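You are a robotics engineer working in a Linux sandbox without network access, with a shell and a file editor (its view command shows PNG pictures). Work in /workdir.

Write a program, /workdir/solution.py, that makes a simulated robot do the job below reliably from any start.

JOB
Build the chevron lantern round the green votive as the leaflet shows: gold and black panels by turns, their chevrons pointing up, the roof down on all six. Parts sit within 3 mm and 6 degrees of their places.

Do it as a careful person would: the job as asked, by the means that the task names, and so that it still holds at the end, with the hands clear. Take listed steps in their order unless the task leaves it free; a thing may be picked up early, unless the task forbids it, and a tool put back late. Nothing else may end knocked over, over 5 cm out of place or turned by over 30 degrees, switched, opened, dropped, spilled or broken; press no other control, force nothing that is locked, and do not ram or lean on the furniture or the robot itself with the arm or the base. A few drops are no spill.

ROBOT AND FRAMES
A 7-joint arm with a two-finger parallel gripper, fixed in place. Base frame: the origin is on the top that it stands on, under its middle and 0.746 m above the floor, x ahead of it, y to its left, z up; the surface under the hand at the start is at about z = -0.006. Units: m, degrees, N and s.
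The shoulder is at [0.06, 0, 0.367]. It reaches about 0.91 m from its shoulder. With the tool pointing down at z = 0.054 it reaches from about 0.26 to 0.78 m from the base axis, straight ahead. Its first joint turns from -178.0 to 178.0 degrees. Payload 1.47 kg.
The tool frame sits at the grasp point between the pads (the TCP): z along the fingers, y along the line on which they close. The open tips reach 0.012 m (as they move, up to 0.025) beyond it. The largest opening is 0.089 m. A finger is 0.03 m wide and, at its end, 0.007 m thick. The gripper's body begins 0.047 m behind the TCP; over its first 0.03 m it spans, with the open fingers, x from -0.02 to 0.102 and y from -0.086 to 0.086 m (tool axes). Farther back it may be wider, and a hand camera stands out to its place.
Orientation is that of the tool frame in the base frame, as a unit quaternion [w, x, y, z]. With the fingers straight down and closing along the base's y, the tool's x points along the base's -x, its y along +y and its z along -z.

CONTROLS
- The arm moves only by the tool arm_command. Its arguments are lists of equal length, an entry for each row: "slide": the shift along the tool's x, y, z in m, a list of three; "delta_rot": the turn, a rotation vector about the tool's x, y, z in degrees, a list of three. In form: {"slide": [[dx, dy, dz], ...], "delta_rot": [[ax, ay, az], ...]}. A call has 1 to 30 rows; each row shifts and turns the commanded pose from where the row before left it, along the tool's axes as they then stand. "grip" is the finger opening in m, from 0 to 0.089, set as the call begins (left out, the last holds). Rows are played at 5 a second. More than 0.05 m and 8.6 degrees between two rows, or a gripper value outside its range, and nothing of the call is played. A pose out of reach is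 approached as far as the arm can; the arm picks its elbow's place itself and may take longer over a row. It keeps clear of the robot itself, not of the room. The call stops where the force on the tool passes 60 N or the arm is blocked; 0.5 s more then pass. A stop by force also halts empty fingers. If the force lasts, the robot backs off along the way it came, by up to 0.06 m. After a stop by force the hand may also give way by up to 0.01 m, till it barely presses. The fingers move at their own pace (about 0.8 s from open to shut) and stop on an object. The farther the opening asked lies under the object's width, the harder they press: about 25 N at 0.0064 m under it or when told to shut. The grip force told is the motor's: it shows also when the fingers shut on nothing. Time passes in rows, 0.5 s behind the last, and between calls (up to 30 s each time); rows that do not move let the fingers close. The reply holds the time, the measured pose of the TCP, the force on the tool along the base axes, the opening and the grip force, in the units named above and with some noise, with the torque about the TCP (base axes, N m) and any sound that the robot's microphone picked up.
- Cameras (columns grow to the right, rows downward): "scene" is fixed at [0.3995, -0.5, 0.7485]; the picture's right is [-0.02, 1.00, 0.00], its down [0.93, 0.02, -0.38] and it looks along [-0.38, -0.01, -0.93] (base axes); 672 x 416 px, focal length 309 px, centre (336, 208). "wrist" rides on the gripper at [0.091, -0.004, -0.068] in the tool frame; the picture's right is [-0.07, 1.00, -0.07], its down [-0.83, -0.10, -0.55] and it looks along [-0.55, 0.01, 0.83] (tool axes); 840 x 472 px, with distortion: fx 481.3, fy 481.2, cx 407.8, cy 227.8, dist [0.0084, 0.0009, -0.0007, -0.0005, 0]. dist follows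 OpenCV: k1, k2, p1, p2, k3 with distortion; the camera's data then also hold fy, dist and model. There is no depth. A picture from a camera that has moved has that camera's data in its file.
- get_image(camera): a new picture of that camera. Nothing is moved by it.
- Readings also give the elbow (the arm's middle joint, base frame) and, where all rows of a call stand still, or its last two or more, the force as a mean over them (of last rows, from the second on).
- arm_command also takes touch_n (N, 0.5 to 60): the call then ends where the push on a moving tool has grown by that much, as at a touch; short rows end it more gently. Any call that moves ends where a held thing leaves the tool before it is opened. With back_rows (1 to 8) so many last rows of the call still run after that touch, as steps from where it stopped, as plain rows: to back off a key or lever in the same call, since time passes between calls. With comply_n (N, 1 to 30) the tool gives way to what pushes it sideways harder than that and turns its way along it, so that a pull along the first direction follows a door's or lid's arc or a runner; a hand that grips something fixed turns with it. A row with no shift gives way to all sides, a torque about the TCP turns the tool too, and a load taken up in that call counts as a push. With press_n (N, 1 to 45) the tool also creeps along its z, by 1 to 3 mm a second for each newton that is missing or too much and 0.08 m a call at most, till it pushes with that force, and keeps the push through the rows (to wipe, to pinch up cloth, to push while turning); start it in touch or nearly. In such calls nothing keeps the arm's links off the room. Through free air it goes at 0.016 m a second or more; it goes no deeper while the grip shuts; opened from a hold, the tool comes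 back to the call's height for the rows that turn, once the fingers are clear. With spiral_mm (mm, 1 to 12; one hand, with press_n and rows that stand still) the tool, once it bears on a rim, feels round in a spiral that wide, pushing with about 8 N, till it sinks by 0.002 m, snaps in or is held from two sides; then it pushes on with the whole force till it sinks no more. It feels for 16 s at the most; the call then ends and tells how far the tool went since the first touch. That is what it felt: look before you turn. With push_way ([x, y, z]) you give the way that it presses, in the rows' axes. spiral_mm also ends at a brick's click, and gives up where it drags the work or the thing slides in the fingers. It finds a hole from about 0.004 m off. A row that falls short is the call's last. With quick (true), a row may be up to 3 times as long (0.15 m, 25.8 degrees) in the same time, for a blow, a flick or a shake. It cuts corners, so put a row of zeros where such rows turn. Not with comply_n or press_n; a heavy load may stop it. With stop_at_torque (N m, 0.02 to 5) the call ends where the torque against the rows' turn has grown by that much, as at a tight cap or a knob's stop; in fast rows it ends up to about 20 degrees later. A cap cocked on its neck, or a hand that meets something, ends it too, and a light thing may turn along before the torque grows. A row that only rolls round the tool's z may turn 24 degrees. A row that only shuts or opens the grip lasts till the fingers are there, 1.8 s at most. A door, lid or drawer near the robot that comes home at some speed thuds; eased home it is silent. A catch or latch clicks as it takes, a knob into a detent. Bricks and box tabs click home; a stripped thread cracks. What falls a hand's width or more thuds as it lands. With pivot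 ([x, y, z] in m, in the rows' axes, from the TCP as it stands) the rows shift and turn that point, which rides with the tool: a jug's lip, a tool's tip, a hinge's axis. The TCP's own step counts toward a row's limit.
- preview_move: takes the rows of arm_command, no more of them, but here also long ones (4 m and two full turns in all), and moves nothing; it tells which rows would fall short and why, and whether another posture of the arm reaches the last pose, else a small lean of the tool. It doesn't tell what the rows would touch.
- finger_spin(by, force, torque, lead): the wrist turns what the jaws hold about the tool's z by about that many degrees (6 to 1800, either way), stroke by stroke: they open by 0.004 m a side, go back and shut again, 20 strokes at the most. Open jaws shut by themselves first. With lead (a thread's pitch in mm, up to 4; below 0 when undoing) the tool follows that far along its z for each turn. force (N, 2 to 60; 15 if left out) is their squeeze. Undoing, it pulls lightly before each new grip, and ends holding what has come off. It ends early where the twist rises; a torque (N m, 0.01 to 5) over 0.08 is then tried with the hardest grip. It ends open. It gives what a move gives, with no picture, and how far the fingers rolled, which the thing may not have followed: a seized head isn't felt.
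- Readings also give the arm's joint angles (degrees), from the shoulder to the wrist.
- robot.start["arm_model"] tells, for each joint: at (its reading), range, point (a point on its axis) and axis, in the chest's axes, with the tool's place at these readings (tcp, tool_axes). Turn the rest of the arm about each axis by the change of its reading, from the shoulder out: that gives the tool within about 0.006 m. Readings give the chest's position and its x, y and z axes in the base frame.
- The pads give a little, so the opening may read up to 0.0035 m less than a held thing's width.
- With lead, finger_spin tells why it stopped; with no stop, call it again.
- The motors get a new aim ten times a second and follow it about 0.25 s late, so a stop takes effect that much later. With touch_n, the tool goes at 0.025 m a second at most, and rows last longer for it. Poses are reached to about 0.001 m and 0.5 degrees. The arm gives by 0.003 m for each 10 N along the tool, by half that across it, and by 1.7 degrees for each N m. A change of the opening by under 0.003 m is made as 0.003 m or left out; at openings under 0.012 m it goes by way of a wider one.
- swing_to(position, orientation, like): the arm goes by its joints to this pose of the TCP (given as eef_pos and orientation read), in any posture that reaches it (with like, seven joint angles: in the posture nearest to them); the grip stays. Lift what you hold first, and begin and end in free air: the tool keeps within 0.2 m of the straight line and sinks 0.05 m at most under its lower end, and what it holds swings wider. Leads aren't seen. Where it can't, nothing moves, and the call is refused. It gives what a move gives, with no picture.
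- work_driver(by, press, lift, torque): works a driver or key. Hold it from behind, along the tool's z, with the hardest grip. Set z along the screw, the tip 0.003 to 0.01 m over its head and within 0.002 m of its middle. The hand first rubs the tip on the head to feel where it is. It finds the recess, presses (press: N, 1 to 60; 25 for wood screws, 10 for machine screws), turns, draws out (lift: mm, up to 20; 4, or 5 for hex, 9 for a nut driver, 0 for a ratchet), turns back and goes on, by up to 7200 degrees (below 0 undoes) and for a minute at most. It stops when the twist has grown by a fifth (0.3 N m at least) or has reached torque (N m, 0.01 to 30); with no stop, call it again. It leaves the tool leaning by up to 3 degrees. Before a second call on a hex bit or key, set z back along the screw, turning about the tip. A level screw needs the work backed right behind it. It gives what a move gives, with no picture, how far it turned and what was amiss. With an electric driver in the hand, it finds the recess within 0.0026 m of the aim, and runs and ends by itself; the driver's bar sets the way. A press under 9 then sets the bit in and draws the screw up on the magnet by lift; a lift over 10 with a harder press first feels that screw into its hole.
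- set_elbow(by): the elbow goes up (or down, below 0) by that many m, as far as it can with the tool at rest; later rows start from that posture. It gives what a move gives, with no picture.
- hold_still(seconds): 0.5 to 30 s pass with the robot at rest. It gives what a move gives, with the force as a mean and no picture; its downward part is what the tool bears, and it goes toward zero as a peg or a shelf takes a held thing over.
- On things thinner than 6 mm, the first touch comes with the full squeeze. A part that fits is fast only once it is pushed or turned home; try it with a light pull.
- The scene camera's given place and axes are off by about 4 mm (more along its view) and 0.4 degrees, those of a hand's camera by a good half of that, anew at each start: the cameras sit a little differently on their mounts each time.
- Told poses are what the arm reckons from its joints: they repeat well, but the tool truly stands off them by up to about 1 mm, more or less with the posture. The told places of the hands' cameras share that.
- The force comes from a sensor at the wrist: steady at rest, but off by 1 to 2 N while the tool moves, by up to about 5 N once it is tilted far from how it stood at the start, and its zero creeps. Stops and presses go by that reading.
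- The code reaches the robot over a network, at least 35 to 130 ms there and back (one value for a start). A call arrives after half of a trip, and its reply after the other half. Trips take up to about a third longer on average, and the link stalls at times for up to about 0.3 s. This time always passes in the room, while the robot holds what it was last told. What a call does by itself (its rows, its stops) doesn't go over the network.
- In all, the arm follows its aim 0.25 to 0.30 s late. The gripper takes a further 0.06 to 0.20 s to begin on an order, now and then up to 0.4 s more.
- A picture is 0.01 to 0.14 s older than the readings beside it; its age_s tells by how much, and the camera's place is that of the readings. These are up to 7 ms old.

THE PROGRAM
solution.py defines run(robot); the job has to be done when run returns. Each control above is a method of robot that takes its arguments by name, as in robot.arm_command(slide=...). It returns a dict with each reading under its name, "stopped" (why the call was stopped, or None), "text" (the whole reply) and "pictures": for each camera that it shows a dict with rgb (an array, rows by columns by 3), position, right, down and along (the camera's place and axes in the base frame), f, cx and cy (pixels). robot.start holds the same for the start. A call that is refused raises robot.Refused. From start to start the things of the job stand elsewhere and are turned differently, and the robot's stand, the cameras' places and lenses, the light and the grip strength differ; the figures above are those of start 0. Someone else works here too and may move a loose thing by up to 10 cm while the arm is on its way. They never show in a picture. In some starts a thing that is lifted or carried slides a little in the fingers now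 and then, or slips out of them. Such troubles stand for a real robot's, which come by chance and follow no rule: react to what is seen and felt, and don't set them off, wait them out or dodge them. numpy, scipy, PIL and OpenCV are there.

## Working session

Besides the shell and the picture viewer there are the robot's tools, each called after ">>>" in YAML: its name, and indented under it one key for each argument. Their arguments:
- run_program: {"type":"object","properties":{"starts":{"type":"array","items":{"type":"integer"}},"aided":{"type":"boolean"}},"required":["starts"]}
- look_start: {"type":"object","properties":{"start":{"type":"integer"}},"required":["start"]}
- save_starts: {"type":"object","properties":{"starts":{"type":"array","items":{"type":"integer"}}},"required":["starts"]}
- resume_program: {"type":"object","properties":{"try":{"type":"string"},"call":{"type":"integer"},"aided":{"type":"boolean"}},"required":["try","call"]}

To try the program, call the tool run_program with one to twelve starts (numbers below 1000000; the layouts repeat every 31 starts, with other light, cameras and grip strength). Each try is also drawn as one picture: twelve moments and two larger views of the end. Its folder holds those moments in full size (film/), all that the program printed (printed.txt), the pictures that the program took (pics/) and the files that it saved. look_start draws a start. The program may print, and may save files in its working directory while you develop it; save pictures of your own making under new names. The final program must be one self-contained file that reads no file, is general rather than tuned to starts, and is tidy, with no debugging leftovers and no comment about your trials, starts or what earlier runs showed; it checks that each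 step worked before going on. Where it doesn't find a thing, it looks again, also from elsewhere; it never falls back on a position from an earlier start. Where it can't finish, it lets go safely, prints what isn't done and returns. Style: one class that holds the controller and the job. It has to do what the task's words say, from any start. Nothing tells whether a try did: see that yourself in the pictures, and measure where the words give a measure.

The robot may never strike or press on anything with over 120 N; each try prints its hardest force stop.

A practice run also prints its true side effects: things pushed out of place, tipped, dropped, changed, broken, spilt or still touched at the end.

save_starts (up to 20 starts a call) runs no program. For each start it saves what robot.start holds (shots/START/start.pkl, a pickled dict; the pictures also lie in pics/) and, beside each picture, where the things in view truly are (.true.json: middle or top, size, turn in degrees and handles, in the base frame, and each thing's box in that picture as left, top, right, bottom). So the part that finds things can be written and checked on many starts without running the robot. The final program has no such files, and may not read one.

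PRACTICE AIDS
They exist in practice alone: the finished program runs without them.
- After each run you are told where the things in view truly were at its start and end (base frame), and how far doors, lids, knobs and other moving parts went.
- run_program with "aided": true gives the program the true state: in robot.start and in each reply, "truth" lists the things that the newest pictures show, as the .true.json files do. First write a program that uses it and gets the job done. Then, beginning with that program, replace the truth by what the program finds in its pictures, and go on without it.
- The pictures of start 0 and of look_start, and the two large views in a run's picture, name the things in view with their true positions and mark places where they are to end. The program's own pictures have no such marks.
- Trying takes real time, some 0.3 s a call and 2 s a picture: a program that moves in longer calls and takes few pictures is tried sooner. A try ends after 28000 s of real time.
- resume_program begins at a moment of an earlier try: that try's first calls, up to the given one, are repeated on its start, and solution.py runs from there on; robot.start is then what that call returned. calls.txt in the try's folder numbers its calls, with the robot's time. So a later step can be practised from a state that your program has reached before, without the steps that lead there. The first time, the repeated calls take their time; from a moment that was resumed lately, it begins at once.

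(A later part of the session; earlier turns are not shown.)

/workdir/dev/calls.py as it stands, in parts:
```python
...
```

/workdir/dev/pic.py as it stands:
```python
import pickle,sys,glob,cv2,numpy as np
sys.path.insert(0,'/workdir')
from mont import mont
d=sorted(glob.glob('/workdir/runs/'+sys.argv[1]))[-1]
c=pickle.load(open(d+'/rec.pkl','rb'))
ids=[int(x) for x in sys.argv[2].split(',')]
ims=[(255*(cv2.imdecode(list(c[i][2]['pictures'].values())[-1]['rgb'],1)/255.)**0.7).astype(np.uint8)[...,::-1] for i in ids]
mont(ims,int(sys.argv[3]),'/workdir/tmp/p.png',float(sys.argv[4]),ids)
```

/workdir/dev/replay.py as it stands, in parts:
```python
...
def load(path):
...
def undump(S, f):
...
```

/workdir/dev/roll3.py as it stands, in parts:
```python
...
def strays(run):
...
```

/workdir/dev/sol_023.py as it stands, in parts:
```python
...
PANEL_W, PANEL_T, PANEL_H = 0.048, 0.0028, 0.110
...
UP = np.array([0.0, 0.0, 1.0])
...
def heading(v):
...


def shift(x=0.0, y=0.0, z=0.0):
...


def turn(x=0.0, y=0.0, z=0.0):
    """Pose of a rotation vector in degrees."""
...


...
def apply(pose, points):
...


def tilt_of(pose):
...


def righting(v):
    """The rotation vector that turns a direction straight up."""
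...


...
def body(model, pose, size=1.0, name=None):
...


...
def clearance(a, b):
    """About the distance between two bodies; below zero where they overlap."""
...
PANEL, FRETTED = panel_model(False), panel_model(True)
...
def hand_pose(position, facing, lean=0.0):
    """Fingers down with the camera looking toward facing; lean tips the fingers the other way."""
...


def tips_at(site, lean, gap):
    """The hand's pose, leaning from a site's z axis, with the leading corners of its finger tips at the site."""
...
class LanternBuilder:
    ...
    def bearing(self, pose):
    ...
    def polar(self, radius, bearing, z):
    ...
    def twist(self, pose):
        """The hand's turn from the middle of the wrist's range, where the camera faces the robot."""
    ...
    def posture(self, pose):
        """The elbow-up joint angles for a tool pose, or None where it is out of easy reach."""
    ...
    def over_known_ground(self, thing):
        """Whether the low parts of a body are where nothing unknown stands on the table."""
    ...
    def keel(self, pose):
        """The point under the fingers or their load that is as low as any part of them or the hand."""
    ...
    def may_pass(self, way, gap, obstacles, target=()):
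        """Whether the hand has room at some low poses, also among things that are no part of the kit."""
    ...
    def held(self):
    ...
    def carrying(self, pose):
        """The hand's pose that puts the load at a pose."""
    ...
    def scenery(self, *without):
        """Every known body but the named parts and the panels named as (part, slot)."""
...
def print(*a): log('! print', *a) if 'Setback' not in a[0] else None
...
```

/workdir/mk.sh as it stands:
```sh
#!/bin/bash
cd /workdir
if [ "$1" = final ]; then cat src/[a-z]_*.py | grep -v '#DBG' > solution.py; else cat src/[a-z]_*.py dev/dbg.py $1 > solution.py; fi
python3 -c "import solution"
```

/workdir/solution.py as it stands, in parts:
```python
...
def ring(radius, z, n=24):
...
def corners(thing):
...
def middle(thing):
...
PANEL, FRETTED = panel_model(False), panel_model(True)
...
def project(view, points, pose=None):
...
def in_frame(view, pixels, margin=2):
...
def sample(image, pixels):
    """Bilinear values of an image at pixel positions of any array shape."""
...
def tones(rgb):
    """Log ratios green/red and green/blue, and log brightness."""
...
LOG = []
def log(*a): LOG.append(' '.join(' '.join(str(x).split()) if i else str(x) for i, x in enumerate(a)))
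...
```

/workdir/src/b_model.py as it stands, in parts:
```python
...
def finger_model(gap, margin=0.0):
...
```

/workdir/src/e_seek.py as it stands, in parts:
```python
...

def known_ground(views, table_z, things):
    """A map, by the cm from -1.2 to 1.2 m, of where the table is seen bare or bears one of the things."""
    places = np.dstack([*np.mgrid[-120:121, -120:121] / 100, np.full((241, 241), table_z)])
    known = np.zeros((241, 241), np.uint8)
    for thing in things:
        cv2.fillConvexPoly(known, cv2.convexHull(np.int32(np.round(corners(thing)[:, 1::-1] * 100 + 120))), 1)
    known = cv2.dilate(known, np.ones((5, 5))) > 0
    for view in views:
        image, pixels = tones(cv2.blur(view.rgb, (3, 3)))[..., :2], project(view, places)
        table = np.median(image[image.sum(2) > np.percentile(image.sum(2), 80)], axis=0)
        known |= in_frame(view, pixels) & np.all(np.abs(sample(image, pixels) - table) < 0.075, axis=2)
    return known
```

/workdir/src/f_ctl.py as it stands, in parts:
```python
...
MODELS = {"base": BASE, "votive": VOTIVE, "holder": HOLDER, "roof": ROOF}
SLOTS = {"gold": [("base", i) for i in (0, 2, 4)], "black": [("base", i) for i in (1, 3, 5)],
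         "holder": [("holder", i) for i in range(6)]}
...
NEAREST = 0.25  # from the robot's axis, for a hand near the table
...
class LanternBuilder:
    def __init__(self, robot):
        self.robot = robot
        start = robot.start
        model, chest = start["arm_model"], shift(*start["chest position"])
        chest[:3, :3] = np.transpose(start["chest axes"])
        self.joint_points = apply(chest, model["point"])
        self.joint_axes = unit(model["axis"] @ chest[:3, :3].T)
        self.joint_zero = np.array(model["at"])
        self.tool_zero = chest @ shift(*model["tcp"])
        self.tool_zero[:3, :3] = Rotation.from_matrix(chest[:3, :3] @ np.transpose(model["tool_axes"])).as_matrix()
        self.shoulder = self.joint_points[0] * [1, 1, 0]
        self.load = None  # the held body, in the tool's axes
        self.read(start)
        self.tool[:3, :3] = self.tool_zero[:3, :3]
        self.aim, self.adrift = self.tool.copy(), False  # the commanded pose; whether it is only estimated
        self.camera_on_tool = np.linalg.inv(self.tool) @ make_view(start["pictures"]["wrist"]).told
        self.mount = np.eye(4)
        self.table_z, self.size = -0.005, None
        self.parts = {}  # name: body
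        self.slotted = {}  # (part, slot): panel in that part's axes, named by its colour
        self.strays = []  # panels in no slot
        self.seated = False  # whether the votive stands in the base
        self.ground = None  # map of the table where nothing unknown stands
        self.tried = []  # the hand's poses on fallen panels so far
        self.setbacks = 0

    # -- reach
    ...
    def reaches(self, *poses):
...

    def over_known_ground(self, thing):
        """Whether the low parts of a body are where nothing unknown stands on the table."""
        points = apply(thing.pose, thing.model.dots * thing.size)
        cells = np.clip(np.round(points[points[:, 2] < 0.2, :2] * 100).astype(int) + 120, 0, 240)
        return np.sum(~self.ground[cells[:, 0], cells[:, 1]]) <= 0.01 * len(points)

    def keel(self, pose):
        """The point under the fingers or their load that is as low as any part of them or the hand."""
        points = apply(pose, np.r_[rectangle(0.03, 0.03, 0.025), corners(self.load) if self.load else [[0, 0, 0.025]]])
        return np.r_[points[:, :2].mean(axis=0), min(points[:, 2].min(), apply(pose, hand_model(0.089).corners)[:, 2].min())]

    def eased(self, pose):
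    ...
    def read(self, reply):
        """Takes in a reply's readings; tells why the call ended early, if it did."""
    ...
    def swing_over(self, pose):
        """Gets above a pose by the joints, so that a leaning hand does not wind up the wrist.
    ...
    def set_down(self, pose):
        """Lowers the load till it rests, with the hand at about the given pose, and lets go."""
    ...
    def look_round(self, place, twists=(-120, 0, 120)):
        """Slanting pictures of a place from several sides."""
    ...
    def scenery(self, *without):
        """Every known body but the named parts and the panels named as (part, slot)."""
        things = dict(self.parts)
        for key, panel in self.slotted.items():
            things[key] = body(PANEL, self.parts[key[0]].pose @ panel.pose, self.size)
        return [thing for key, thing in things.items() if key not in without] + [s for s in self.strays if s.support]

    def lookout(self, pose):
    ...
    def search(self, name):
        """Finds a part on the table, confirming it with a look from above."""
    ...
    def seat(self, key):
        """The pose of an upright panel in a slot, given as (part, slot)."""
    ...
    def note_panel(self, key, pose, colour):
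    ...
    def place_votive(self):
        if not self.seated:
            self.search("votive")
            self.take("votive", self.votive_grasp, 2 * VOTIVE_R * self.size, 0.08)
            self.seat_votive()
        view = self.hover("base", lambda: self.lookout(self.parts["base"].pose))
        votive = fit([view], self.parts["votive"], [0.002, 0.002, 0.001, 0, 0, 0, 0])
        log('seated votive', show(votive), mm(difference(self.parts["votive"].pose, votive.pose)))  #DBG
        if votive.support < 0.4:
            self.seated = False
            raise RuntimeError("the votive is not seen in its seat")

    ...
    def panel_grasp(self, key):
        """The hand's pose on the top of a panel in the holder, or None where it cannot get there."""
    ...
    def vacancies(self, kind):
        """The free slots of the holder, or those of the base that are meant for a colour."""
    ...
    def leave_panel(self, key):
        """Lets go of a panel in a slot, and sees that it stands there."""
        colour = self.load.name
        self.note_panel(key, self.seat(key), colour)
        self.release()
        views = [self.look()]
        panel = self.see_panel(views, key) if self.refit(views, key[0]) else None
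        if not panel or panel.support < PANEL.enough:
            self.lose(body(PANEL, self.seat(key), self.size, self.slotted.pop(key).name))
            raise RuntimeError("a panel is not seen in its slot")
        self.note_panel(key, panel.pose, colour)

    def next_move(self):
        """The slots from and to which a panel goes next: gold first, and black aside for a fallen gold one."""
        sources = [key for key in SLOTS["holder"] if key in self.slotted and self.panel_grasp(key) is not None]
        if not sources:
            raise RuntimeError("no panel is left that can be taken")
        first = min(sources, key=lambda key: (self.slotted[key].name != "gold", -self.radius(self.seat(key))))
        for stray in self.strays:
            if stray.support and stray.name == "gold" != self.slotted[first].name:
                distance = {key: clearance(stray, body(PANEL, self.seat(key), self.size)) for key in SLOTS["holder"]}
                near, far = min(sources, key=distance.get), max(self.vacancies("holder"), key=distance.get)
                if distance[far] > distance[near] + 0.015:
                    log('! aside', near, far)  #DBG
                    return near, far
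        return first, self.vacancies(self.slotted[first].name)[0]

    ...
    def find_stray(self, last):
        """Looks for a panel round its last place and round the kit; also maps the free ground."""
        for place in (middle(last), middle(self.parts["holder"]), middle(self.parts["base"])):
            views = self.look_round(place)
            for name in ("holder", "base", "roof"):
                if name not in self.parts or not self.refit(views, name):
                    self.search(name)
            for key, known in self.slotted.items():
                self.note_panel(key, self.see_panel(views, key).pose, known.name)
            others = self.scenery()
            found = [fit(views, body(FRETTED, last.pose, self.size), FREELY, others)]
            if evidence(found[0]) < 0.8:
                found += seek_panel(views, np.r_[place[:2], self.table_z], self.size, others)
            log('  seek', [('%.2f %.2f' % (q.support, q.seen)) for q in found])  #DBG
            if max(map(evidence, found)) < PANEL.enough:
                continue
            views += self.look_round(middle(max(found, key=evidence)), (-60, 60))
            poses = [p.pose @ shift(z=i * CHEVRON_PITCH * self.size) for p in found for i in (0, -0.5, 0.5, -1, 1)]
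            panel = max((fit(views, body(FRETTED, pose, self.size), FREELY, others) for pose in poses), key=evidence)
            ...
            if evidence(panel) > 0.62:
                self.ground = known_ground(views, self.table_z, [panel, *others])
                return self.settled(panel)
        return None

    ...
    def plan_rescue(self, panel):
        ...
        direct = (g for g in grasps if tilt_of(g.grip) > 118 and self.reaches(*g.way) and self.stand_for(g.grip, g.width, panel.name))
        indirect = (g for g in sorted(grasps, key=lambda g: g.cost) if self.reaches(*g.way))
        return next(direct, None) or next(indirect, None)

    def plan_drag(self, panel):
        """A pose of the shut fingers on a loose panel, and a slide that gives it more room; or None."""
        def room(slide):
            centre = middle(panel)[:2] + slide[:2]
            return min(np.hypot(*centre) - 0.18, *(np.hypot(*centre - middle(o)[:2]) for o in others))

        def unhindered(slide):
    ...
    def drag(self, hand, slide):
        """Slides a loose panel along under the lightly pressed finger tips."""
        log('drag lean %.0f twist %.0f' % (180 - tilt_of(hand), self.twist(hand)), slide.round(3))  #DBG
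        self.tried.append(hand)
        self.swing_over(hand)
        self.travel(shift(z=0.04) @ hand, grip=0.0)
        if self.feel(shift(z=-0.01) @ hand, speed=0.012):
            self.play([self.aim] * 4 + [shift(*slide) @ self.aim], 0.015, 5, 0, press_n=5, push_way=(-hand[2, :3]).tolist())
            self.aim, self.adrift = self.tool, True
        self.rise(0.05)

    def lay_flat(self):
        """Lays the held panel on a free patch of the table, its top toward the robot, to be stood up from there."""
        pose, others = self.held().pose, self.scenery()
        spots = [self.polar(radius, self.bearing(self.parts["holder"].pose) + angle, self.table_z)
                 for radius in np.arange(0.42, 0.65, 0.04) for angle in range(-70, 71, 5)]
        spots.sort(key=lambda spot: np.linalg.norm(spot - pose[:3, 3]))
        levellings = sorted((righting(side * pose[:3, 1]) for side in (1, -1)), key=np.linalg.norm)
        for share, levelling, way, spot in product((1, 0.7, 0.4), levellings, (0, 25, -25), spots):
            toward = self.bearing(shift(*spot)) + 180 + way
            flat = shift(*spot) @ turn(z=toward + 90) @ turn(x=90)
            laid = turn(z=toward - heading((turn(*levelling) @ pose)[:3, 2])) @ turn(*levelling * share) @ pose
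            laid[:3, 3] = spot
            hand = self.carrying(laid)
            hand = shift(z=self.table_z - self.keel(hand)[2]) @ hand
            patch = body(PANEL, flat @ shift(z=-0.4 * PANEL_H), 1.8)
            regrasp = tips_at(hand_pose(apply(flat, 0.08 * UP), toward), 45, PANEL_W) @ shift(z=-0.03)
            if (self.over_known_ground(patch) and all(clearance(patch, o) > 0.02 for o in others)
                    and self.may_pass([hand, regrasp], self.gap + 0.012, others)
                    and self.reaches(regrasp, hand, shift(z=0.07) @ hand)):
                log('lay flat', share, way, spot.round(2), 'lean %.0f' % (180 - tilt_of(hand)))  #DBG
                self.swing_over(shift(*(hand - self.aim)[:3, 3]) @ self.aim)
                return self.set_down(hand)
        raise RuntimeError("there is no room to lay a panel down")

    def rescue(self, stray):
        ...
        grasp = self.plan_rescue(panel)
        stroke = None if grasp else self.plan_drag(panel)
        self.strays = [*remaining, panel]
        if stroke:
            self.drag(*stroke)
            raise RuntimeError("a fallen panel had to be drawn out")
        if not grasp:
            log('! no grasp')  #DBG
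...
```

View /workdir/tmp/p.png

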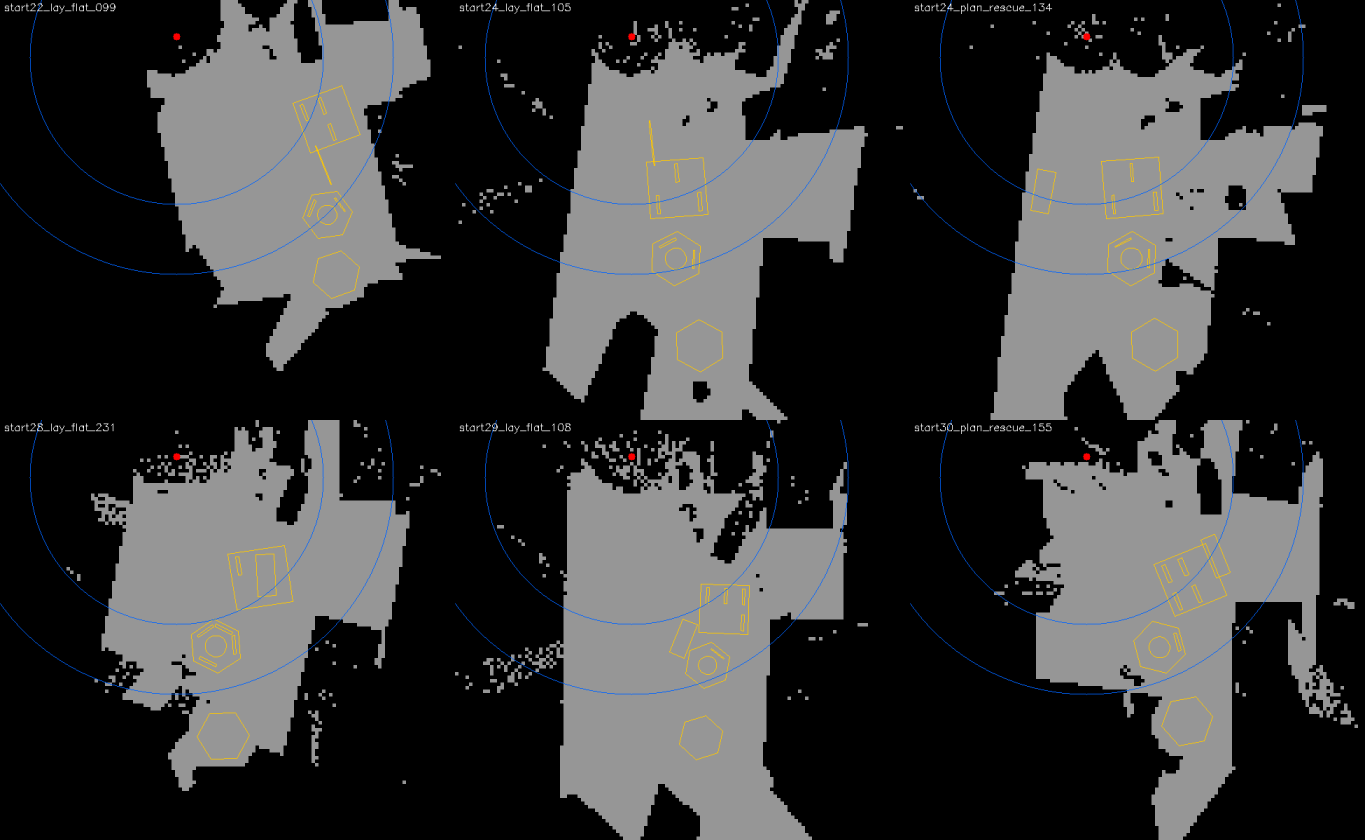

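```bash
cd /workdir && cat > dev/why.py <<'EOF'
import sys; sys.path.insert(0,'dev')
from replay import *
from collections import Counter
S = load('dev/sol_023.py'); globals().update({k:v for k,v in vars(S).items() if k not in('load','print','__name__')})
for f in sys.argv[1:]:
    self,a = undump(S, f'tmp/st/{f}.pkl'); C=Counter()
    pose, others = self.held().pose, self.scenery()
    spots = [self.polar(radius, self.bearing(self.parts["holder"].pose) + angle, self.table_z) for radius in np.arange(0.42, 0.65, 0.04) for angle in range(-70, 71, 5)]
    levellings = sorted((righting(side * pose[:3, 1]) for side in (1, -1)), key=np.linalg.norm)
    for share, levelling, way, spot in product((1, 0.7, 0.4), levellings, (0, 25, -25), spots):
        toward = self.bearing(shift(*spot)) + 180 + way
        flat = shift(*spot) @ turn(z=toward + 90) @ turn(x=90)
        laid = turn(z=toward - heading((turn(*levelling) @ pose)[:3, 2])) @ turn(*levelling * share) @ pose
        laid[:3, 3] = spot
        hand = self.carrying(laid)
        hand = shift(z=self.table_z - self.keel(hand)[2]) @ hand
        patch = body(PANEL, flat @ shift(z=-0.4 * PANEL_H), 1.8)
        regrasp = tips_at(hand_pose(apply(flat, 0.08 * UP), toward), 45, PANEL_W) @ shift(z=-0.03)
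        if tilt_of(hand)<118: C['tilt']+=1
        elif not self.over_known_ground(patch): C['ground']+=1
        elif not all(clearance(patch, o) > 0.02 for o in others): C['clear']+=1
        elif abs(self.twist(hand))>155: C['twist']+=1
        elif not self.may_pass([hand], self.gap + 0.012, others): C['pass hand']+=1
        elif not self.may_pass([regrasp], self.gap + 0.012, others): C['pass regr']+=1
        else: C['reach?']+=1
    print(f,C)
EOF
python3 dev/why.py 023_start22_lay_flat_099 023_start28_lay_flat_231 023_start28_lay_flat_377 023_start29_lay_flat_108; grep -n -A22 '^#131' runs/023_start30/log.txt | cut -c1-200 | tail -12; python3 dev/calls.py 023_start30 136 142; python3 dev/pic.py 023_start30 153,155 2 0.8
```

```text
023_start22_lay_flat_099 Counter({'tilt': 2088, 'ground': 600, 'clear': 260, 'twist': 124, 'reach?': 29, 'pass hand': 27, 'pass regr': 4})
023_start28_lay_flat_231 Counter({'tilt': 1566, 'ground': 969, 'clear': 459, 'pass hand': 77, 'pass regr': 38, 'reach?': 23})
023_start28_lay_flat_377 Counter({'tilt': 1566, 'ground': 999, 'clear': 438, 'twist': 54, 'pass regr': 45, 'reach?': 30})
023_start29_lay_flat_108 Counter({'tilt': 1566, 'ground': 954, 'clear': 312, 'reach?': 132, 'twist': 102, 'pass regr': 48, 'pass hand': 18})
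182-  look t355 aim err [-0.54 -0. 0.13 -0. 0.02 0.09] [ 60.5 -10.9 6.2 135. 1.5 55.9 -112.4]
183-  refit holder [352.7 296.2 -1.9] yaw 22.01 tilt 0.00 k 1.0698 sup 0.87 seen 0.77 rms 0.42 moved [ 0.04 -0.09 -0. 0. 0. -0.06]
184-  refit base [544.5 208.1 -1.5] yaw 15.81 tilt 0.00 k 1.0698 sup 0.93 seen 0.24 rms 0.26 moved [ 0.11 0.04 -0. 0. 0. -0.03]
185-  refit roof [755.5 287.6 -1.6] yaw 40.73 tilt 0.00 k 1.0698 sup 0.36 seen 0.01 rms 0.49 moved [ 0.04 -0.02 0. 0. 0. -0. ]
186-   panel holder 0 sup 0.83 seen 0.65 [ 0.27 -0.57 0.36 -3.61 0. -0.05]
187-   panel holder 1 sup 0.71 seen 0.80 [-0.04 0.76 -0.2 5.04 -0. -0.02]
188-   panel holder 3 sup 0.79 seen 0.73 [ 0.13 -0.23 -0.32 -3.23 0.01 0.22]
189-   panel holder 4 sup 0.68 seen 0.80 [-0.02 -0.43 -0.53 -3.28 0. 0.05]
190-   panel base 0 sup 0.92 seen 0.32 [-0.99 -0.37 -0.08 -2.43 -0.03 -0.07]
191-  seek ['0.99 0.99']
192-#153 wrist
193-  look t360 aim err [ 0.24 -0.42 0.55 0.14 -0.04 -0.08] [ 56.8 2.4 9.4 120.5 -0.4 57.2 -52.3]
136 swing_to {'position': [0.29, 0.37, 0.23], 'like': [58.28, -0.21, -0.0, 133.76, 0.01, 46.45, -1.7]} (316.6, [0.2854, 0.3653, 0.2335], [50.2, -0.1, 8.1, 133.6, 0.0, 46.6, -1.9], [0.1, 0.3, 0.4], 0.0888) 
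137 arm_command {'slide': 6, 'grip': 0.0} (318.4, [0.2854, 0.3654, 0.0828], [56.5, 21.5, 1.7, 137.1, -1.7, 21.4, -0.6], [0.1, 0.5, 0.0], 0.0) 
138 arm_command {'slide': 22, 'touch_n': 3.0} (322.3, [0.2855, 0.3658, 0.0509], [56.6, 27.3, 1.4, 136.0, -2.2, 16.7, -0.2], [-0.2, 0.9, 0.7], 0.0) 
139 arm_command {'slide': 25, 'press_n': 5, 'push_way': [1.2246467991473532e-16, -0.0, 1.0]} (328.0, [0.2555, 0.4169, 0.0238], [63.4, 35.2, 1.1, 128.0, -2.5, 16.8, 6.6], [0.6, -1.5, 3.3], 0.0) 
140 arm_command {'slide': 6} (329.9, [0.2558, 0.4166, 0.0723], [62.7, 27.0, 2.0, 130.1, -2.2, 22.9, 6.3], [-0.1, 0.4, 0.0], 0.0) 
141 swing_to {'position': [0.26, 0.42, 0.07], 'like': [62.7, 27.0, 2.0, 130.1, -2.2, 22.9, 6.3]} (330.7, [0.2557, 0.4166, 0.0734], [62.6, 26.8, 2.0, 130.1, -2.2, 23.1, 6.3], [-0.1, 0.6, 0.0], 0.0) 
```

View /workdir/tmp/p.png

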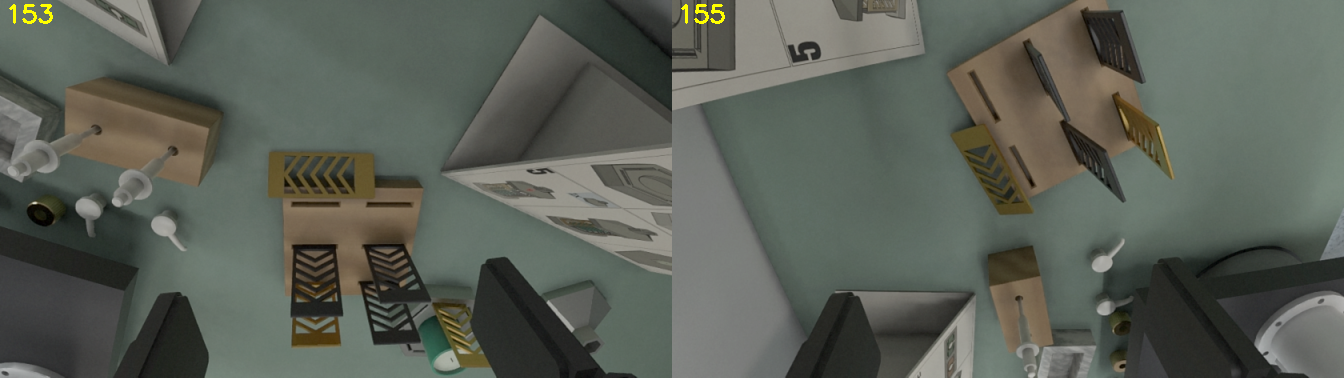

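```bash
cd /workdir && cat > dev/why2.py <<'EOF'
import sys; sys.path.insert(0,'dev')
from replay import *
S = load('dev/sol_023.py'); globals().update({k:v for k,v in vars(S).items() if k not in('load','print','__name__')})
self,a = undump(S, 'tmp/st/023_start29_lay_flat_108.pkl')
ways=range(0,181,20)
print('    ',*['%9d'%w for w in ways])
for lean in (45,35):
  for r in np.arange(0.3,0.7,0.04):
    row=[]
    for way in ways:
        spot=self.polar(r,0,self.table_z); toward=180+way
        flat = shift(*spot) @ turn(z=toward + 90) @ turn(x=90)
        g = tips_at(hand_pose(apply(flat, 0.08 * UP), toward), lean, PANEL_W) @ shift(z=-0.03)
        j=self.posture(g)
        row.append('        -' if j is None else '%4d/%4d'%(j[4],j[5]))
    print('%.2f'%r,*row)
  print(g.round(2))
EOF
python3 dev/why2.py; python3 -c "
import pickle; s=pickle.load(open('shots/0/start.pkl','rb')); print(s['arm_model']['range'])"
```

```text
             0        20        40        60        80       100       120       140       160       180
0.30         -         -         -         -   49/  49   34/  57   23/  65   14/  73         -         -
0.34         -         -         -         -   50/  50   34/  59   23/  69   15/  78         -         -
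0.38         -         -         -   74/  44   50/  51   35/  62   24/  73   15/  84         -         -
0.42         -         -         -   74/  44   50/  53   34/  65   24/  78   15/  92         -         -
0.46    0/ -83         -         -   73/  43   49/  54   34/  68   24/  84         -         -         -
0.50    0/ -75         -  105/  37   72/  43   48/  55   34/  72   24/  93         -         -         -
0.54    0/ -67         -  103/  34   69/  42   47/  57   33/  76         -         -         -         -
0.58    0/ -60         -  100/  31   66/  42   45/  60   32/  83         -         -         -         -
0.62    0/ -53         -   95/  28   63/  43   44/  63         -         -         -         -         -
0.66    0/ -47   -4/ -31   90/  26   59/  44   42/  68         -         -         -         -         -
[[-0.71  0.   -0.71  0.83]
 [ 0.    1.    0.   -0.  ]
 [ 0.71  0.   -0.71  0.04]
 [ 0.    0.    0.    1.  ]]
0.30         -         -         -         -   53/  39   35/  45   23/  53   14/  59         -         -
0.34         -         -         -   78/  34   52/  39   35/  48   23/  56   14/  63         -         -
0.38    0/ -80         -         -   76/  34   51/  41   34/  50   23/  60   14/  68         -         -
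0.42    0/ -70         -  108/  29   74/  33   49/  42   33/  53   22/  64   14/  74         -         -
0.46    0/ -61         -  105/  27   71/  33   47/  43   32/  56   22/  69   14/  81    6/  92         -
0.50    0/ -53         -  102/  24   68/  32   45/  45   31/  60   21/  75   13/  93         -         -
0.54    0/ -47         -   96/  21   63/  33   43/  47   30/  64   21/  84         -         -         -
0.58    0/ -40    8/ -29   90/  19   59/  33   40/  50   28/  70         -         -         -         -
0.62    0/ -34   14/ -24   81/  17   54/  35   38/  54   27/  79         -         -         -         -
0.66    0/ -29   23/ -20   71/  17   50/  37   35/  59         -         -         -         -         -
[[-0.82  0.   -0.57  0.82]
 [ 0.    1.    0.   -0.  ]
 [ 0.57  0.   -0.82  0.04]
 [ 0.    0.    0.    1.  ]]
[[-175.0, 175.0], [-116.0, 118.0], [-175.0, 175.0], [-3.0, 181.0], [-175.0, 175.0], [-95.0, 178.0], [-175.0, 175.0]]
```

```bash
cd /workdir && cp -r src dev/src_v4 && python3 - <<'EOF'
import re
p='src/e_seek.py'; s=open(p).read()
a=s.index('def known_ground')
s=s[:a]+'''def cells(points):
    """The indices of places in a map that goes by the cm from -1.2 to 1.2 m."""
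    return tuple(np.clip(np.round(points[..., :2] * 100).astype(np.int32) + 120, 0, 240).T)


def known_ground(views, table_z, things):
    """A map of the distance from where the table is neither seen bare nor bears one of the things."""
    places = np.dstack([*np.mgrid[-120:121, -120:121] / 100, np.full((241, 241), table_z)])
    known = np.zeros((241, 241), np.uint8)
    for thing in things:
        cv2.fillConvexPoly(known, cv2.convexHull(np.column_stack(cells(corners(thing))[::-1])), 1)
    known = cv2.dilate(known, np.ones((5, 5)))
    for view in views:
        image, pixels = tones(cv2.blur(view.rgb, (3, 3)))[..., :2], project(view, places)
        table = np.median(image[image.sum(2) > np.percentile(image.sum(2), 80)], axis=0)
        known |= in_frame(view, pixels) & np.all(np.abs(sample(image, pixels) - table) < 0.075, axis=2)
    return known * cv2.distanceTransform(known | cv2.medianBlur(known, 3), cv2.DIST_L2, 5) / 100


'''
open(p,'w').write(s)

p='src/f_ctl.py'; s=open(p).read()
def rep(a,b):
    global s
    assert s.count(a)==1,(s.count(a),a); s=s.replace(a,b)
def repf(name,new):
    global s
    a=s.index('    def %s('%name); m=re.search(r'\n    (def |# --)',s[a+5:]); s=s[:a]+new.lstrip('\n')+s[a+5+m.start():]
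rep('''        self.ground = None  # map of the table where nothing unknown stands
''','''        self.ground = None  # map of the distance from unknown ground
''')
rep('''        self.setbacks = 0
''','''        self.drags = 0  # since a panel was last set
        self.setbacks = 0
''')
repf('over_known_ground','''
    def over_known_ground(self, thing):
        """Whether the low parts of a body are where nothing unknown stands on the table."""
        points = apply(thing.pose, thing.model.dots * thing.size)
        return np.sum(self.ground[cells(points[points[:, 2] < 0.2])] == 0) <= 0.01 * len(points)

    def room(self, spot, others):
        """About the distance from a spot to unknown ground, the robot or the other bodies."""
        return min(self.ground[cells(spot)], np.hypot(*spot[:2]) - NEAREST,
                   *(np.hypot(*(spot - middle(o))[:2]) - 0.07 for o in others))
''')
rep('''        """Every known body but the named parts and the panels named as (part, slot)."""''','''        """Every known body but the named parts, the panels named as (part, slot) and, if named, the strays."""''')
rep('''        return [thing for key, thing in things.items() if key not in without] + [s for s in self.strays if s.support]
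''','''        strays = [stray for stray in self.strays if stray.support and "strays" not in without]
        return [thing for key, thing in things.items() if key not in without] + strays
''')
repf('next_move','''
    def clearing_move(self, stray, sources):
        """The slots from and to which a panel goes to make room round a fallen one; or None."""
        def distance(key):
            return clearance(stray, body(PANEL, self.seat(key), self.size))

        sources = sorted(sources, key=distance)
        if not sources or distance(sources[0]) > 0.06:
            return None
        for key in sources:
            if self.slotted[key].name == stray.name:
                return key, max(self.vacancies(stray.name), key=distance)
        aside = max(self.vacancies("holder"), key=distance)
        return (sources[0], aside) if distance(aside) > distance(sources[0]) + 0.015 else None

    def next_move(self):
        """The slots from and to which a panel goes next, gold first; a hemmed-in fallen one is freed before."""
        sources = [key for key in SLOTS["holder"] if key in self.slotted and self.panel_grasp(key) is not None]
        for stray in (stray for stray in self.strays if stray.support):
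            if move := self.clearing_move(stray, sources):
                return move
            if (self.drags < 4 or not sources) and (stroke := self.plan_drag(stray)):
                self.drag(*stroke)
                raise RuntimeError("a fallen panel had to be drawn out")
        if not sources:
            raise RuntimeError("no panel is left that can be taken")
        first = min(sources, key=lambda key: (self.slotted[key].name != "gold", -self.radius(self.seat(key))))
        return first, self.vacancies(self.slotted[first].name)[0]
''')
rep('''        self.note_panel(key, panel.pose, colour)

''','''        self.note_panel(key, panel.pose, colour)
        self.drags = 0

''')
rep('''            if max(map(evidence, found)) < PANEL.enough:
''','''            standing = [middle(o) for o in others if o.model in (PANEL, FRETTED)]
            found = [p for p in found if all(np.linalg.norm(middle(p) - known) > 0.022 for known in standing)]
            if max(map(evidence, found), default=0) < PANEL.enough:
''')
rep('if o.model in (PANEL, FRETTED)]','if o.name not in MODELS]')
rep('''        def room(slide):
            centre = middle(panel)[:2] + slide[:2]
            return min(np.hypot(*centre) - 0.18, *(np.hypot(*centre - middle(o)[:2]) for o in others))
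''','''        def room(slide):
            return self.room(middle(panel) + slide, others)
''')
rep('''        others = self.scenery()
        sites = apply(panel.pose, np.outer''','''        others = [o for o in self.scenery() if o is not panel]
        sites = apply(panel.pose, np.outer''')
rep('''        """Every known body but the named parts, the panels named as (part, slot) and, if named, the strays."""''','''        """Every known body but the named parts and the panels named as (part, slot)."""''')
rep('''        strays = [stray for stray in self.strays if stray.support and "strays" not in without]
        return [thing for key, thing in things.items() if key not in without] + strays
''','''        return [thing for key, thing in things.items() if key not in without] + [s for s in self.strays if s.support]
''')
rep('''        self.tried.append(hand)
''','''        self.tried.append(hand)
        self.drags += 1
''')
rep('[shift(*slide) @ self.aim], 0.015, 5, 0,','[shift(*slide) @ self.aim], 0.006, 5, 0,')
repf('lay_flat','''
    def lay_flat(self):
        """Lays the held panel on a roomy patch of the table, so that it can be stood up from there."""
        pose, others = self.held().pose, self.scenery()
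        spots = [self.polar(radius, self.bearing(self.parts["holder"].pose) + angle, self.table_z)
                 for radius in np.arange(0.3, 0.62, 0.03) for angle in range(-72, 73, 4)]
        spots.sort(key=lambda spot: 0.05 * np.linalg.norm(spot - pose[:3, 3]) - min(self.room(spot, others), 0.16))
        levellings = sorted((righting(side * pose[:3, 1]) for side in (1, -1)), key=np.linalg.norm)
        ways = (90, -90, 120, -120, 0, 140, -140, 65, -65)
        for share, levelling, spot, way in product((1, 0.7, 0.4), levellings, spots[:40], ways):
            toward = self.bearing(shift(*spot)) + 180 + way
            laid = turn(z=toward - heading((turn(*levelling) @ pose)[:3, 2])) @ turn(*levelling * share) @ pose
            laid[:3, 3] = spot
            hand = self.carrying(laid @ shift(z=-PANEL_H / 2))
            hand = shift(z=self.table_z - self.keel(hand)[2]) @ hand
            regrasps = [tips_at(hand_pose(spot + off, toward), 45, PANEL_W) @ shift(z=-0.03) for off in ring(0.02, 0, 4)]
            if (self.may_pass([hand], self.gap + 0.012, others) and self.may_pass(regrasps, 0.06, others)
                    and self.room(spot, others) > 0.06 and self.reaches(*regrasps, hand, shift(z=0.07) @ hand)):
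                log('lay flat', share, way, spot.round(2), 'lean %.0f room %.2f' % (180 - tilt_of(hand), self.room(spot, others)))  #DBG
                self.swing_over(shift(*(hand - self.aim)[:3, 3]) @ self.aim)
                return self.set_down(hand)
        raise RuntimeError("there is no room to lay a panel down")
''')
rep('''        stroke = None if grasp else self.plan_drag(panel)
        self.strays = [*remaining, panel]
        if stroke:
            self.drag(*stroke)
            raise RuntimeError("a fallen panel had to be drawn out")
''','''        self.strays = [*remaining, panel]
''')
open(p,'w').write(s)
EOF
./mk.sh dev/x_drop.py; cat > dev/why3.py <<'EOF'
import sys,glob,time; sys.path.insert(0,'dev')
from replay import *
S = load('solution.py')
S.LanternBuilder.swing_over=S.LanternBuilder.set_down=lambda *a:None
for f in sorted(glob.glob('tmp/st/*lay_flat*')):
    b,a=undump(S,f)
    if b.ground.dtype==bool:
        k=np.uint8(b.ground); b.ground=k*cv2.distanceTransform(k|cv2.medianBlur(k,3),cv2.DIST_L2,5)/100
    t=time.time()
    try: b.lay_flat(); print(f[11:],S.LOG[-1],'%.1fs'%(time.time()-t))
    except RuntimeError as e: print(f[11:],e,'%.1fs'%(time.time()-t))
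EOF
python3 dev/why3.py
```

```text
start22_lay_flat_099.pkl lay flat 0.4 -90 [ 0.37 0.19 -0.01] lean 36 room 0.16 0.4s
start22_lay_flat_132.pkl lay flat 0.4 -90 [ 0.37 0.19 -0.01] lean 37 room 0.16 0.4s
start22_lay_flat_165.pkl lay flat 0.4 120 [ 0.37 0.19 -0.01] lean 41 room 0.16 0.5s
start22_lay_flat_198.pkl lay flat 0.4 -90 [ 0.37 0.19 -0.01] lean 36 room 0.16 0.5s
start22_lay_flat_231.pkl lay flat 0.4 -90 [ 0.37 0.19 -0.01] lean 38 room 0.16 0.6s
start22_lay_flat_266.pkl lay flat 0.4 -90 [ 0.37 0.19 -0.01] lean 47 room 0.16 0.6s
start22_lay_flat_299.pkl lay flat 0.4 120 [ 0.37 0.19 -0.01] lean 36 room 0.16 0.5s
start22_lay_flat_332.pkl lay flat 0.4 120 [ 0.37 0.19 -0.01] lean 42 room 0.16 0.6s
start22_lay_flat_365.pkl lay flat 0.4 120 [ 0.37 0.19 -0.01] lean 42 room 0.16 0.6s
start24_lay_flat_105.pkl lay flat 0.4 65 [ 0.45 0.42 -0.01] lean 36 room 0.13 0.5s
start24_lay_flat_505.pkl lay flat 1 65 [ 0.4 0.49 -0.01] lean 10 room 0.15 0.1s
start26_lay_flat_103.pkl lay flat 0.4 0 [ 0.43 0.47 -0. ] lean 37 room 0.16 0.6s
start28_lay_flat_085.pkl lay flat 1 65 [ 0.26 0.5 -0. ] lean 35 room 0.14 0.1s
start28_lay_flat_231.pkl lay flat 1 65 [ 0.28 0.46 -0. ] lean 0 room 0.16 0.1s
start28_lay_flat_266.pkl lay flat 1 65 [ 0.3 0.48 -0. ] lean 20 room 0.16 0.1s
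start28_lay_flat_301.pkl lay flat 1 65 [ 0.28 0.46 -0. ] lean 25 room 0.16 0.1s
start28_lay_flat_335.pkl lay flat 1 65 [ 0.3 0.48 -0. ] lean 0 room 0.16 0.1s
start28_lay_flat_377.pkl lay flat 1 65 [ 0.3 0.48 -0. ] lean 0 room 0.16 0.1s
start28_lay_flat_412.pkl lay flat 1 65 [ 0.3 0.48 -0. ] lean 20 room 0.16 0.1s
start28_lay_flat_448.pkl there is no room to lay a panel down 1.1s
start29_lay_flat_108.pkl lay flat 1 -90 [ 0.48 -0.01 -0.01] lean 20 room 0.17 0.1s
start29_lay_flat_142.pkl lay flat 1 -90 [ 0.48 -0.01 -0.01] lean 0 room 0.17 0.1s
start29_lay_flat_184.pkl lay flat 1 -90 [ 0.48 -0.01 -0.01] lean 10 room 0.17 0.1s
start29_lay_flat_320.pkl lay flat 1 -90 [ 0.42 -0.03 -0.01] lean 31 room 0.17 0.1s
start29_lay_flat_360.pkl lay flat 1 -90 [ 0.42 -0.03 -0.01] lean 16 room 0.17 0.1s
```

```bash
cd /workdir && cat > dev/ed.py <<'EOF'
import re
class F:
    def __init__(s,p): s.p=p; s.s=open(p).read()
    def __enter__(s): return s
    def __exit__(s,e,*a):
        if e is None: open(s.p,'w').write(s.s)
    def rep(s,a,b):
        assert s.s.count(a)==1,(s.s.count(a),a); s.s=s.s.replace(a,b)
    def repf(s,name,new):
        a=s.s.index('    def %s('%name); m=re.search(r'\n    (def |# --)|\n\ndef ',s.s[a+5:]); s.s=s.s[:a]+new.lstrip('\n')+s.s[a+5+m.start():]
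EOF
python3 - <<'EOF'
import sys; sys.path.insert(0,'dev')
from ed import F
with F('src/f_ctl.py') as f:
    f.repf('lay_flat','''
    def bed_for(self, pose, grip, gap):
        """The hand's pose that lays a panel on a roomy patch of the table, to be stood up from there; or None."""
        others = self.scenery()
        spots = [self.polar(radius, self.open_side + angle, self.table_z)
                 for radius in np.arange(0.3, 0.62, 0.03) for angle in range(-32, 17, 4)]
        spots = sorted((spot for spot in spots if self.room(spot, others) > 0.06),
                       key=lambda spot: 0.05 * np.linalg.norm(spot - pose[:3, 3]) - min(self.room(spot, others), 0.16))
        levellings = sorted((righting(side * pose[:3, 1]) for side in (1, -1)), key=np.linalg.norm)
        ways = (90, -90, 120, -120, 0, 140, -140, 65, -65)
        for share, levelling, spot, way in product((1, 0.7, 0.4), levellings, spots[:30], ways):
            toward = self.bearing(shift(*spot)) + 180 + way
            laid = turn(z=toward - heading((turn(*levelling) @ pose)[:3, 2])) @ turn(*levelling * share) @ pose
            laid[:3, 3] = spot - laid[:3, 2] * PANEL_H / 2
            hand = laid @ np.linalg.inv(grip)
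            lowest = np.r_[corners(body(PANEL, laid, self.size)), apply(hand, finger_model(gap).corners)][:, 2].min()
            hand = shift(z=self.table_z - lowest) @ hand
            regrasps = [tips_at(hand_pose(spot + off, toward), 45, PANEL_W) @ shift(z=-0.03) for off in ring(0.02, 0, 4)]
            if (self.may_pass([hand], gap + 0.004, others) and self.may_pass(regrasps, 0.06, others)
                    and self.reaches(*regrasps, hand, shift(z=0.07) @ hand)):
                log('lay flat', share, way, spot.round(2), 'lean %.0f room %.2f' % (180 - tilt_of(hand), self.room(spot, others)))  #DBG
                return hand
        return None

    def lay_flat(self):
        hand = self.bed_for(self.held().pose, self.load.pose, self.gap)
        if hand is None:
            raise RuntimeError("there is no room to lay a panel down")
        self.swing_over(shift(*(hand - self.aim)[:3, 3]) @ self.aim)
        self.set_down(hand)
''')
    f.rep('''        indirect = (g for g in sorted(grasps, key=lambda g: g.cost) if self.reaches(*g.way))
''','''        indirect = (g for g in sorted(grasps, key=lambda g: g.cost)[:120]
                    if self.reaches(*g.way) and self.bed_for(panel.pose, g.grip, g.width) is not None)
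''')
    f.rep('''            self.search("votive")
''','''            self.search("votive")
            self.open_side = min(self.open_side, self.bearing(self.parts["votive"].pose))
''')
    f.rep('''        self.ground = None''','''        self.open_side = 180.0  # the bearing of the table's free part, where the votive stood
        self.ground = None''')
EOF
grep -n "open_side" src/f_ctl.py; python3 - <<'EOF'
import json,numpy as np,glob
for i in range(31):
    try: t=json.load(open(f'/workdir/shots/{i}/pics/000_scene.true.json'))['things']+json.load(open(f'/workdir/shots/{i}/pics/000_wrist.true.json'))['things']
    except Exception as e: continue
    T={x['name']:x for x in t}
    import pickle; s=pickle.load(open(f'/workdir/shots/{i}/start.pkl','rb'))
    f=lambda p:'%4.0f/%.2f'%(np.degrees(np.arctan2(p[1],p[0]-0.06)),np.hypot(p[1],p[0]-0.06))
    print(i,'hand',f(s['eef_pos']),*[n[-6:]+' '+(f(T[n]['centre']) if n in T else '    -    ') for n in ('green votive','lantern base','panel holder','lantern leaflet')])
EOF
```

```text
52:        self.open_side = 180.0  # the bearing of the table's free part, where the votive stood
518:            self.open_side = min(self.open_side, self.bearing(self.parts["votive"].pose))
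779:        spots = [self.polar(radius, self.open_side + angle, self.table_z)
0 hand  -88/0.37 votive  -67/0.28 n base  -71/0.45 holder  -59/0.61 eaflet  -91/0.70
1 hand  -60/0.43 votive  -90/0.66 n base  -81/0.50 holder  -73/0.25 eaflet  -50/0.58
2 hand    5/0.34 votive   -3/0.63 n base    8/0.62 holder   33/0.41 eaflet     -    
3 hand   52/0.46 votive   18/0.54 n base   37/0.58 holder   55/0.35 eaflet   57/0.69
4 hand   -5/0.41 votive  -55/0.60 n base     -     holder  -22/0.50 eaflet     -    
5 hand   77/0.45 votive   46/0.69 n base   60/0.67 holder   66/0.45 eaflet   86/0.78
6 hand    6/0.47 votive    2/0.72 n base    9/0.53 holder   27/0.44 eaflet   39/0.63
7 hand   -8/0.47 votive    6/0.47 n base   30/0.42 holder     -     eaflet     -    
8 hand    0/0.40 votive   -6/0.61 n base    2/0.46 holder   14/0.23 eaflet   39/0.57
9 hand  -39/0.32 votive  -33/0.47 n base  -13/0.46 holder   -6/0.25 eaflet     -    
10 hand   58/0.45 votive    4/0.63 n base   32/0.56 holder   44/0.36 eaflet   50/0.72
11 hand  -15/0.40 votive   11/0.60 n base   20/0.49 holder     -     eaflet     -    
12 hand  -57/0.46 votive  -30/0.67 n base     -     holder     -     eaflet     -    
13 hand   54/0.35 votive   23/0.64 n base   43/0.61 holder   58/0.48 eaflet     -    
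14 hand   87/0.52 votive   21/0.63 n base     -     holder   60/0.42 eaflet   59/0.70
15 hand   16/0.37 votive   43/0.43 n base   17/0.41 holder   11/0.62 eaflet  -23/0.50
16 hand  -21/0.48 votive    5/0.57 n base     -     holder     -     eaflet     -    
17 hand  -75/0.45 votive  -42/0.34 n base  -65/0.43 holder  -60/0.62 eaflet  -98/0.48
18 hand    4/0.40 votive   13/0.69 n base     -     holder   41/0.49 eaflet     -    
19 hand  -56/0.38 votive   19/0.40 n base  -10/0.32 holder     -     eaflet  -50/0.42
20 hand    4/0.43 votive  -17/0.56 n base    2/0.53 holder    4/0.35 eaflet   24/0.70
21 hand   68/0.44 votive   15/0.43 n base   31/0.48 holder   55/0.31 eaflet   56/0.65
22 hand   25/0.48 votive   29/0.56 n base   44/0.62 holder   68/0.46 eaflet     -    
23 hand  -30/0.48 votive  -46/0.70 n base  -38/0.47 holder  -40/0.26 eaflet   -2/0.58
24 hand  -36/0.35 votive   -6/0.70 n base     -     holder   19/0.39 eaflet     -    
25 hand   51/0.37 votive   27/0.64 n base   34/0.54 holder   57/0.45 eaflet   64/0.71
26 hand  -14/0.40 votive   -2/0.61 n base     -     holder     -     eaflet     -    
27 hand    7/0.48 votive   21/0.70 n base   41/0.57 holder   47/0.32 eaflet     -    
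28 hand   16/0.41 votive   -2/0.69 n base   13/0.49 holder   40/0.37 eaflet     -    
29 hand   17/0.35 votive   -3/0.70 n base   22/0.58 holder   35/0.46 eaflet     -    
30 hand   39/0.49 votive   12/0.67 n base   23/0.53 holder   45/0.42 eaflet   42/0.76
```

```bash
cd /workdir && python3 - <<'EOF'
import sys; sys.path.insert(0,'dev')
from ed import F
with F('src/f_ctl.py') as f:
    f.rep('''        spots = [self.polar(radius, self.open_side + angle, self.table_z)
                 for radius in np.arange(0.3, 0.62, 0.03) for angle in range(-32, 17, 4)]
''','''        spots = [self.polar(radius, heading(self.vacated - self.shoulder) + angle, self.table_z)
                 for radius in np.arange(0.3, 0.62, 0.03) for angle in range(-40, 41, 4)]
''')
    f.rep('0.05 * np.linalg.norm(spot - pose[:3, 3]) - min','0.1 * np.linalg.norm(spot - self.vacated) - min')
    f.rep('''            self.open_side = min(self.open_side, self.bearing(self.parts["votive"].pose))
''','''            if self.vacated is None:
                self.vacated = middle(self.parts["votive"])
''')
    f.rep('''        self.open_side = 180.0  # the bearing of the table's free part, where the votive stood
''','''        self.vacated = None  # where the votive first stood
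''')
EOF
./mk.sh dev/x_drop.py; cat > dev/why3.py <<'EOF'
import sys,glob,time; sys.path.insert(0,'dev')
from replay import *
S = load('solution.py')
V={22:[.549,.27,0],24:[.756,-.071,0],26:[.671,-.018,0],28:[.749,-.023,0],29:[.755,-.032,0],30:[.719,.141,0]}
S.LanternBuilder.swing_over=S.LanternBuilder.set_down=lambda *a:None
for f in sorted(glob.glob('tmp/st/*lay_flat*')):
    b,a=undump(S,f); b.vacated=np.array(V[int(f[16:18])])
    if b.ground.dtype==bool:
        k=np.uint8(b.ground); b.ground=k*cv2.distanceTransform(k|cv2.medianBlur(k,3),cv2.DIST_L2,5)/100
    t=time.time()
    try: b.lay_flat(); print(f[16:],S.LOG[-1],'%.1fs'%(time.time()-t))
    except RuntimeError as e: print(f[11:],e,'%.1fs'%(time.time()-t))
EOF
python3 dev/why3.py | awk 'NR==1||NR>8'
```

```text
22_lay_flat_099.pkl lay flat 0.4 -90 [ 0.41 0.16 -0.01] lean 36 room 0.16 0.3s
22_lay_flat_365.pkl lay flat 0.4 -140 [ 0.41 0.16 -0.01] lean 42 room 0.16 0.3s
24_lay_flat_105.pkl lay flat 0.4 0 [ 0.66 -0.06 -0.01] lean 36 room 0.11 0.3s
24_lay_flat_505.pkl lay flat 1 -65 [ 0.53 -0.08 -0.01] lean 10 room 0.11 0.2s
26_lay_flat_103.pkl lay flat 0.4 -90 [ 0.51 -0.04 -0. ] lean 37 room 0.12 0.9s
28_lay_flat_085.pkl lay flat 1 -90 [ 0.39 -0.03 -0. ] lean 35 room 0.14 0.0s
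start28_lay_flat_231.pkl there is no room to lay a panel down 2.3s
start28_lay_flat_266.pkl there is no room to lay a panel down 2.4s
start28_lay_flat_301.pkl there is no room to lay a panel down 1.5s
start28_lay_flat_335.pkl there is no room to lay a panel down 1.7s
28_lay_flat_377.pkl lay flat 1 -65 [ 0.44 -0.09 -0. ] lean 0 room 0.11 0.1s
start28_lay_flat_412.pkl there is no room to lay a panel down 1.8s
start28_lay_flat_448.pkl there is no room to lay a panel down 0.7s
29_lay_flat_108.pkl lay flat 1 -90 [ 0.66 -0.03 -0.01] lean 20 room 0.17 0.1s
29_lay_flat_142.pkl lay flat 1 -90 [ 0.66 -0.03 -0.01] lean 0 room 0.17 0.0s
29_lay_flat_184.pkl lay flat 1 -90 [ 0.66 -0.03 -0.01] lean 10 room 0.17 0.0s
29_lay_flat_320.pkl lay flat 1 -65 [ 0.66 -0.03 -0.01] lean 31 room 0.14 0.1s
29_lay_flat_360.pkl lay flat 1 -90 [ 0.66 -0.03 -0.01] lean 16 room 0.14 0.0s
```

```bash
cd /workdir && python3 - <<'EOF'
import sys; sys.path.insert(0,'dev')
from ed import F
with F('src/f_ctl.py') as f:
    f.rep('''                self.ground = known_ground(views, self.table_z, [panel, *others])
''','''                self.table_views = self.table_views or self.look_round(self.polar(0.48, self.bearing(self.vacated), 0))
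                self.ground = known_ground(views + self.table_views, self.table_z, [panel, *others])
''')
    f.rep('heading(self.vacated - self.shoulder) + angle','self.bearing(self.vacated) + angle')
    f.rep('spot - self.vacated)','spot - self.vacated[:3, 3])')
    f.rep('middle(self.parts["votive"])\n','self.parts["votive"].pose\n')
    f.rep('''        self.vacated = None  # where the votive first stood
''','''        self.vacated, self.table_views = None, []  # where the votive first stood; pictures of the table there
''')
EOF
./mk.sh dev/x_drop.py; cp solution.py dev/sol_024.py
```

```text
(no output)
```

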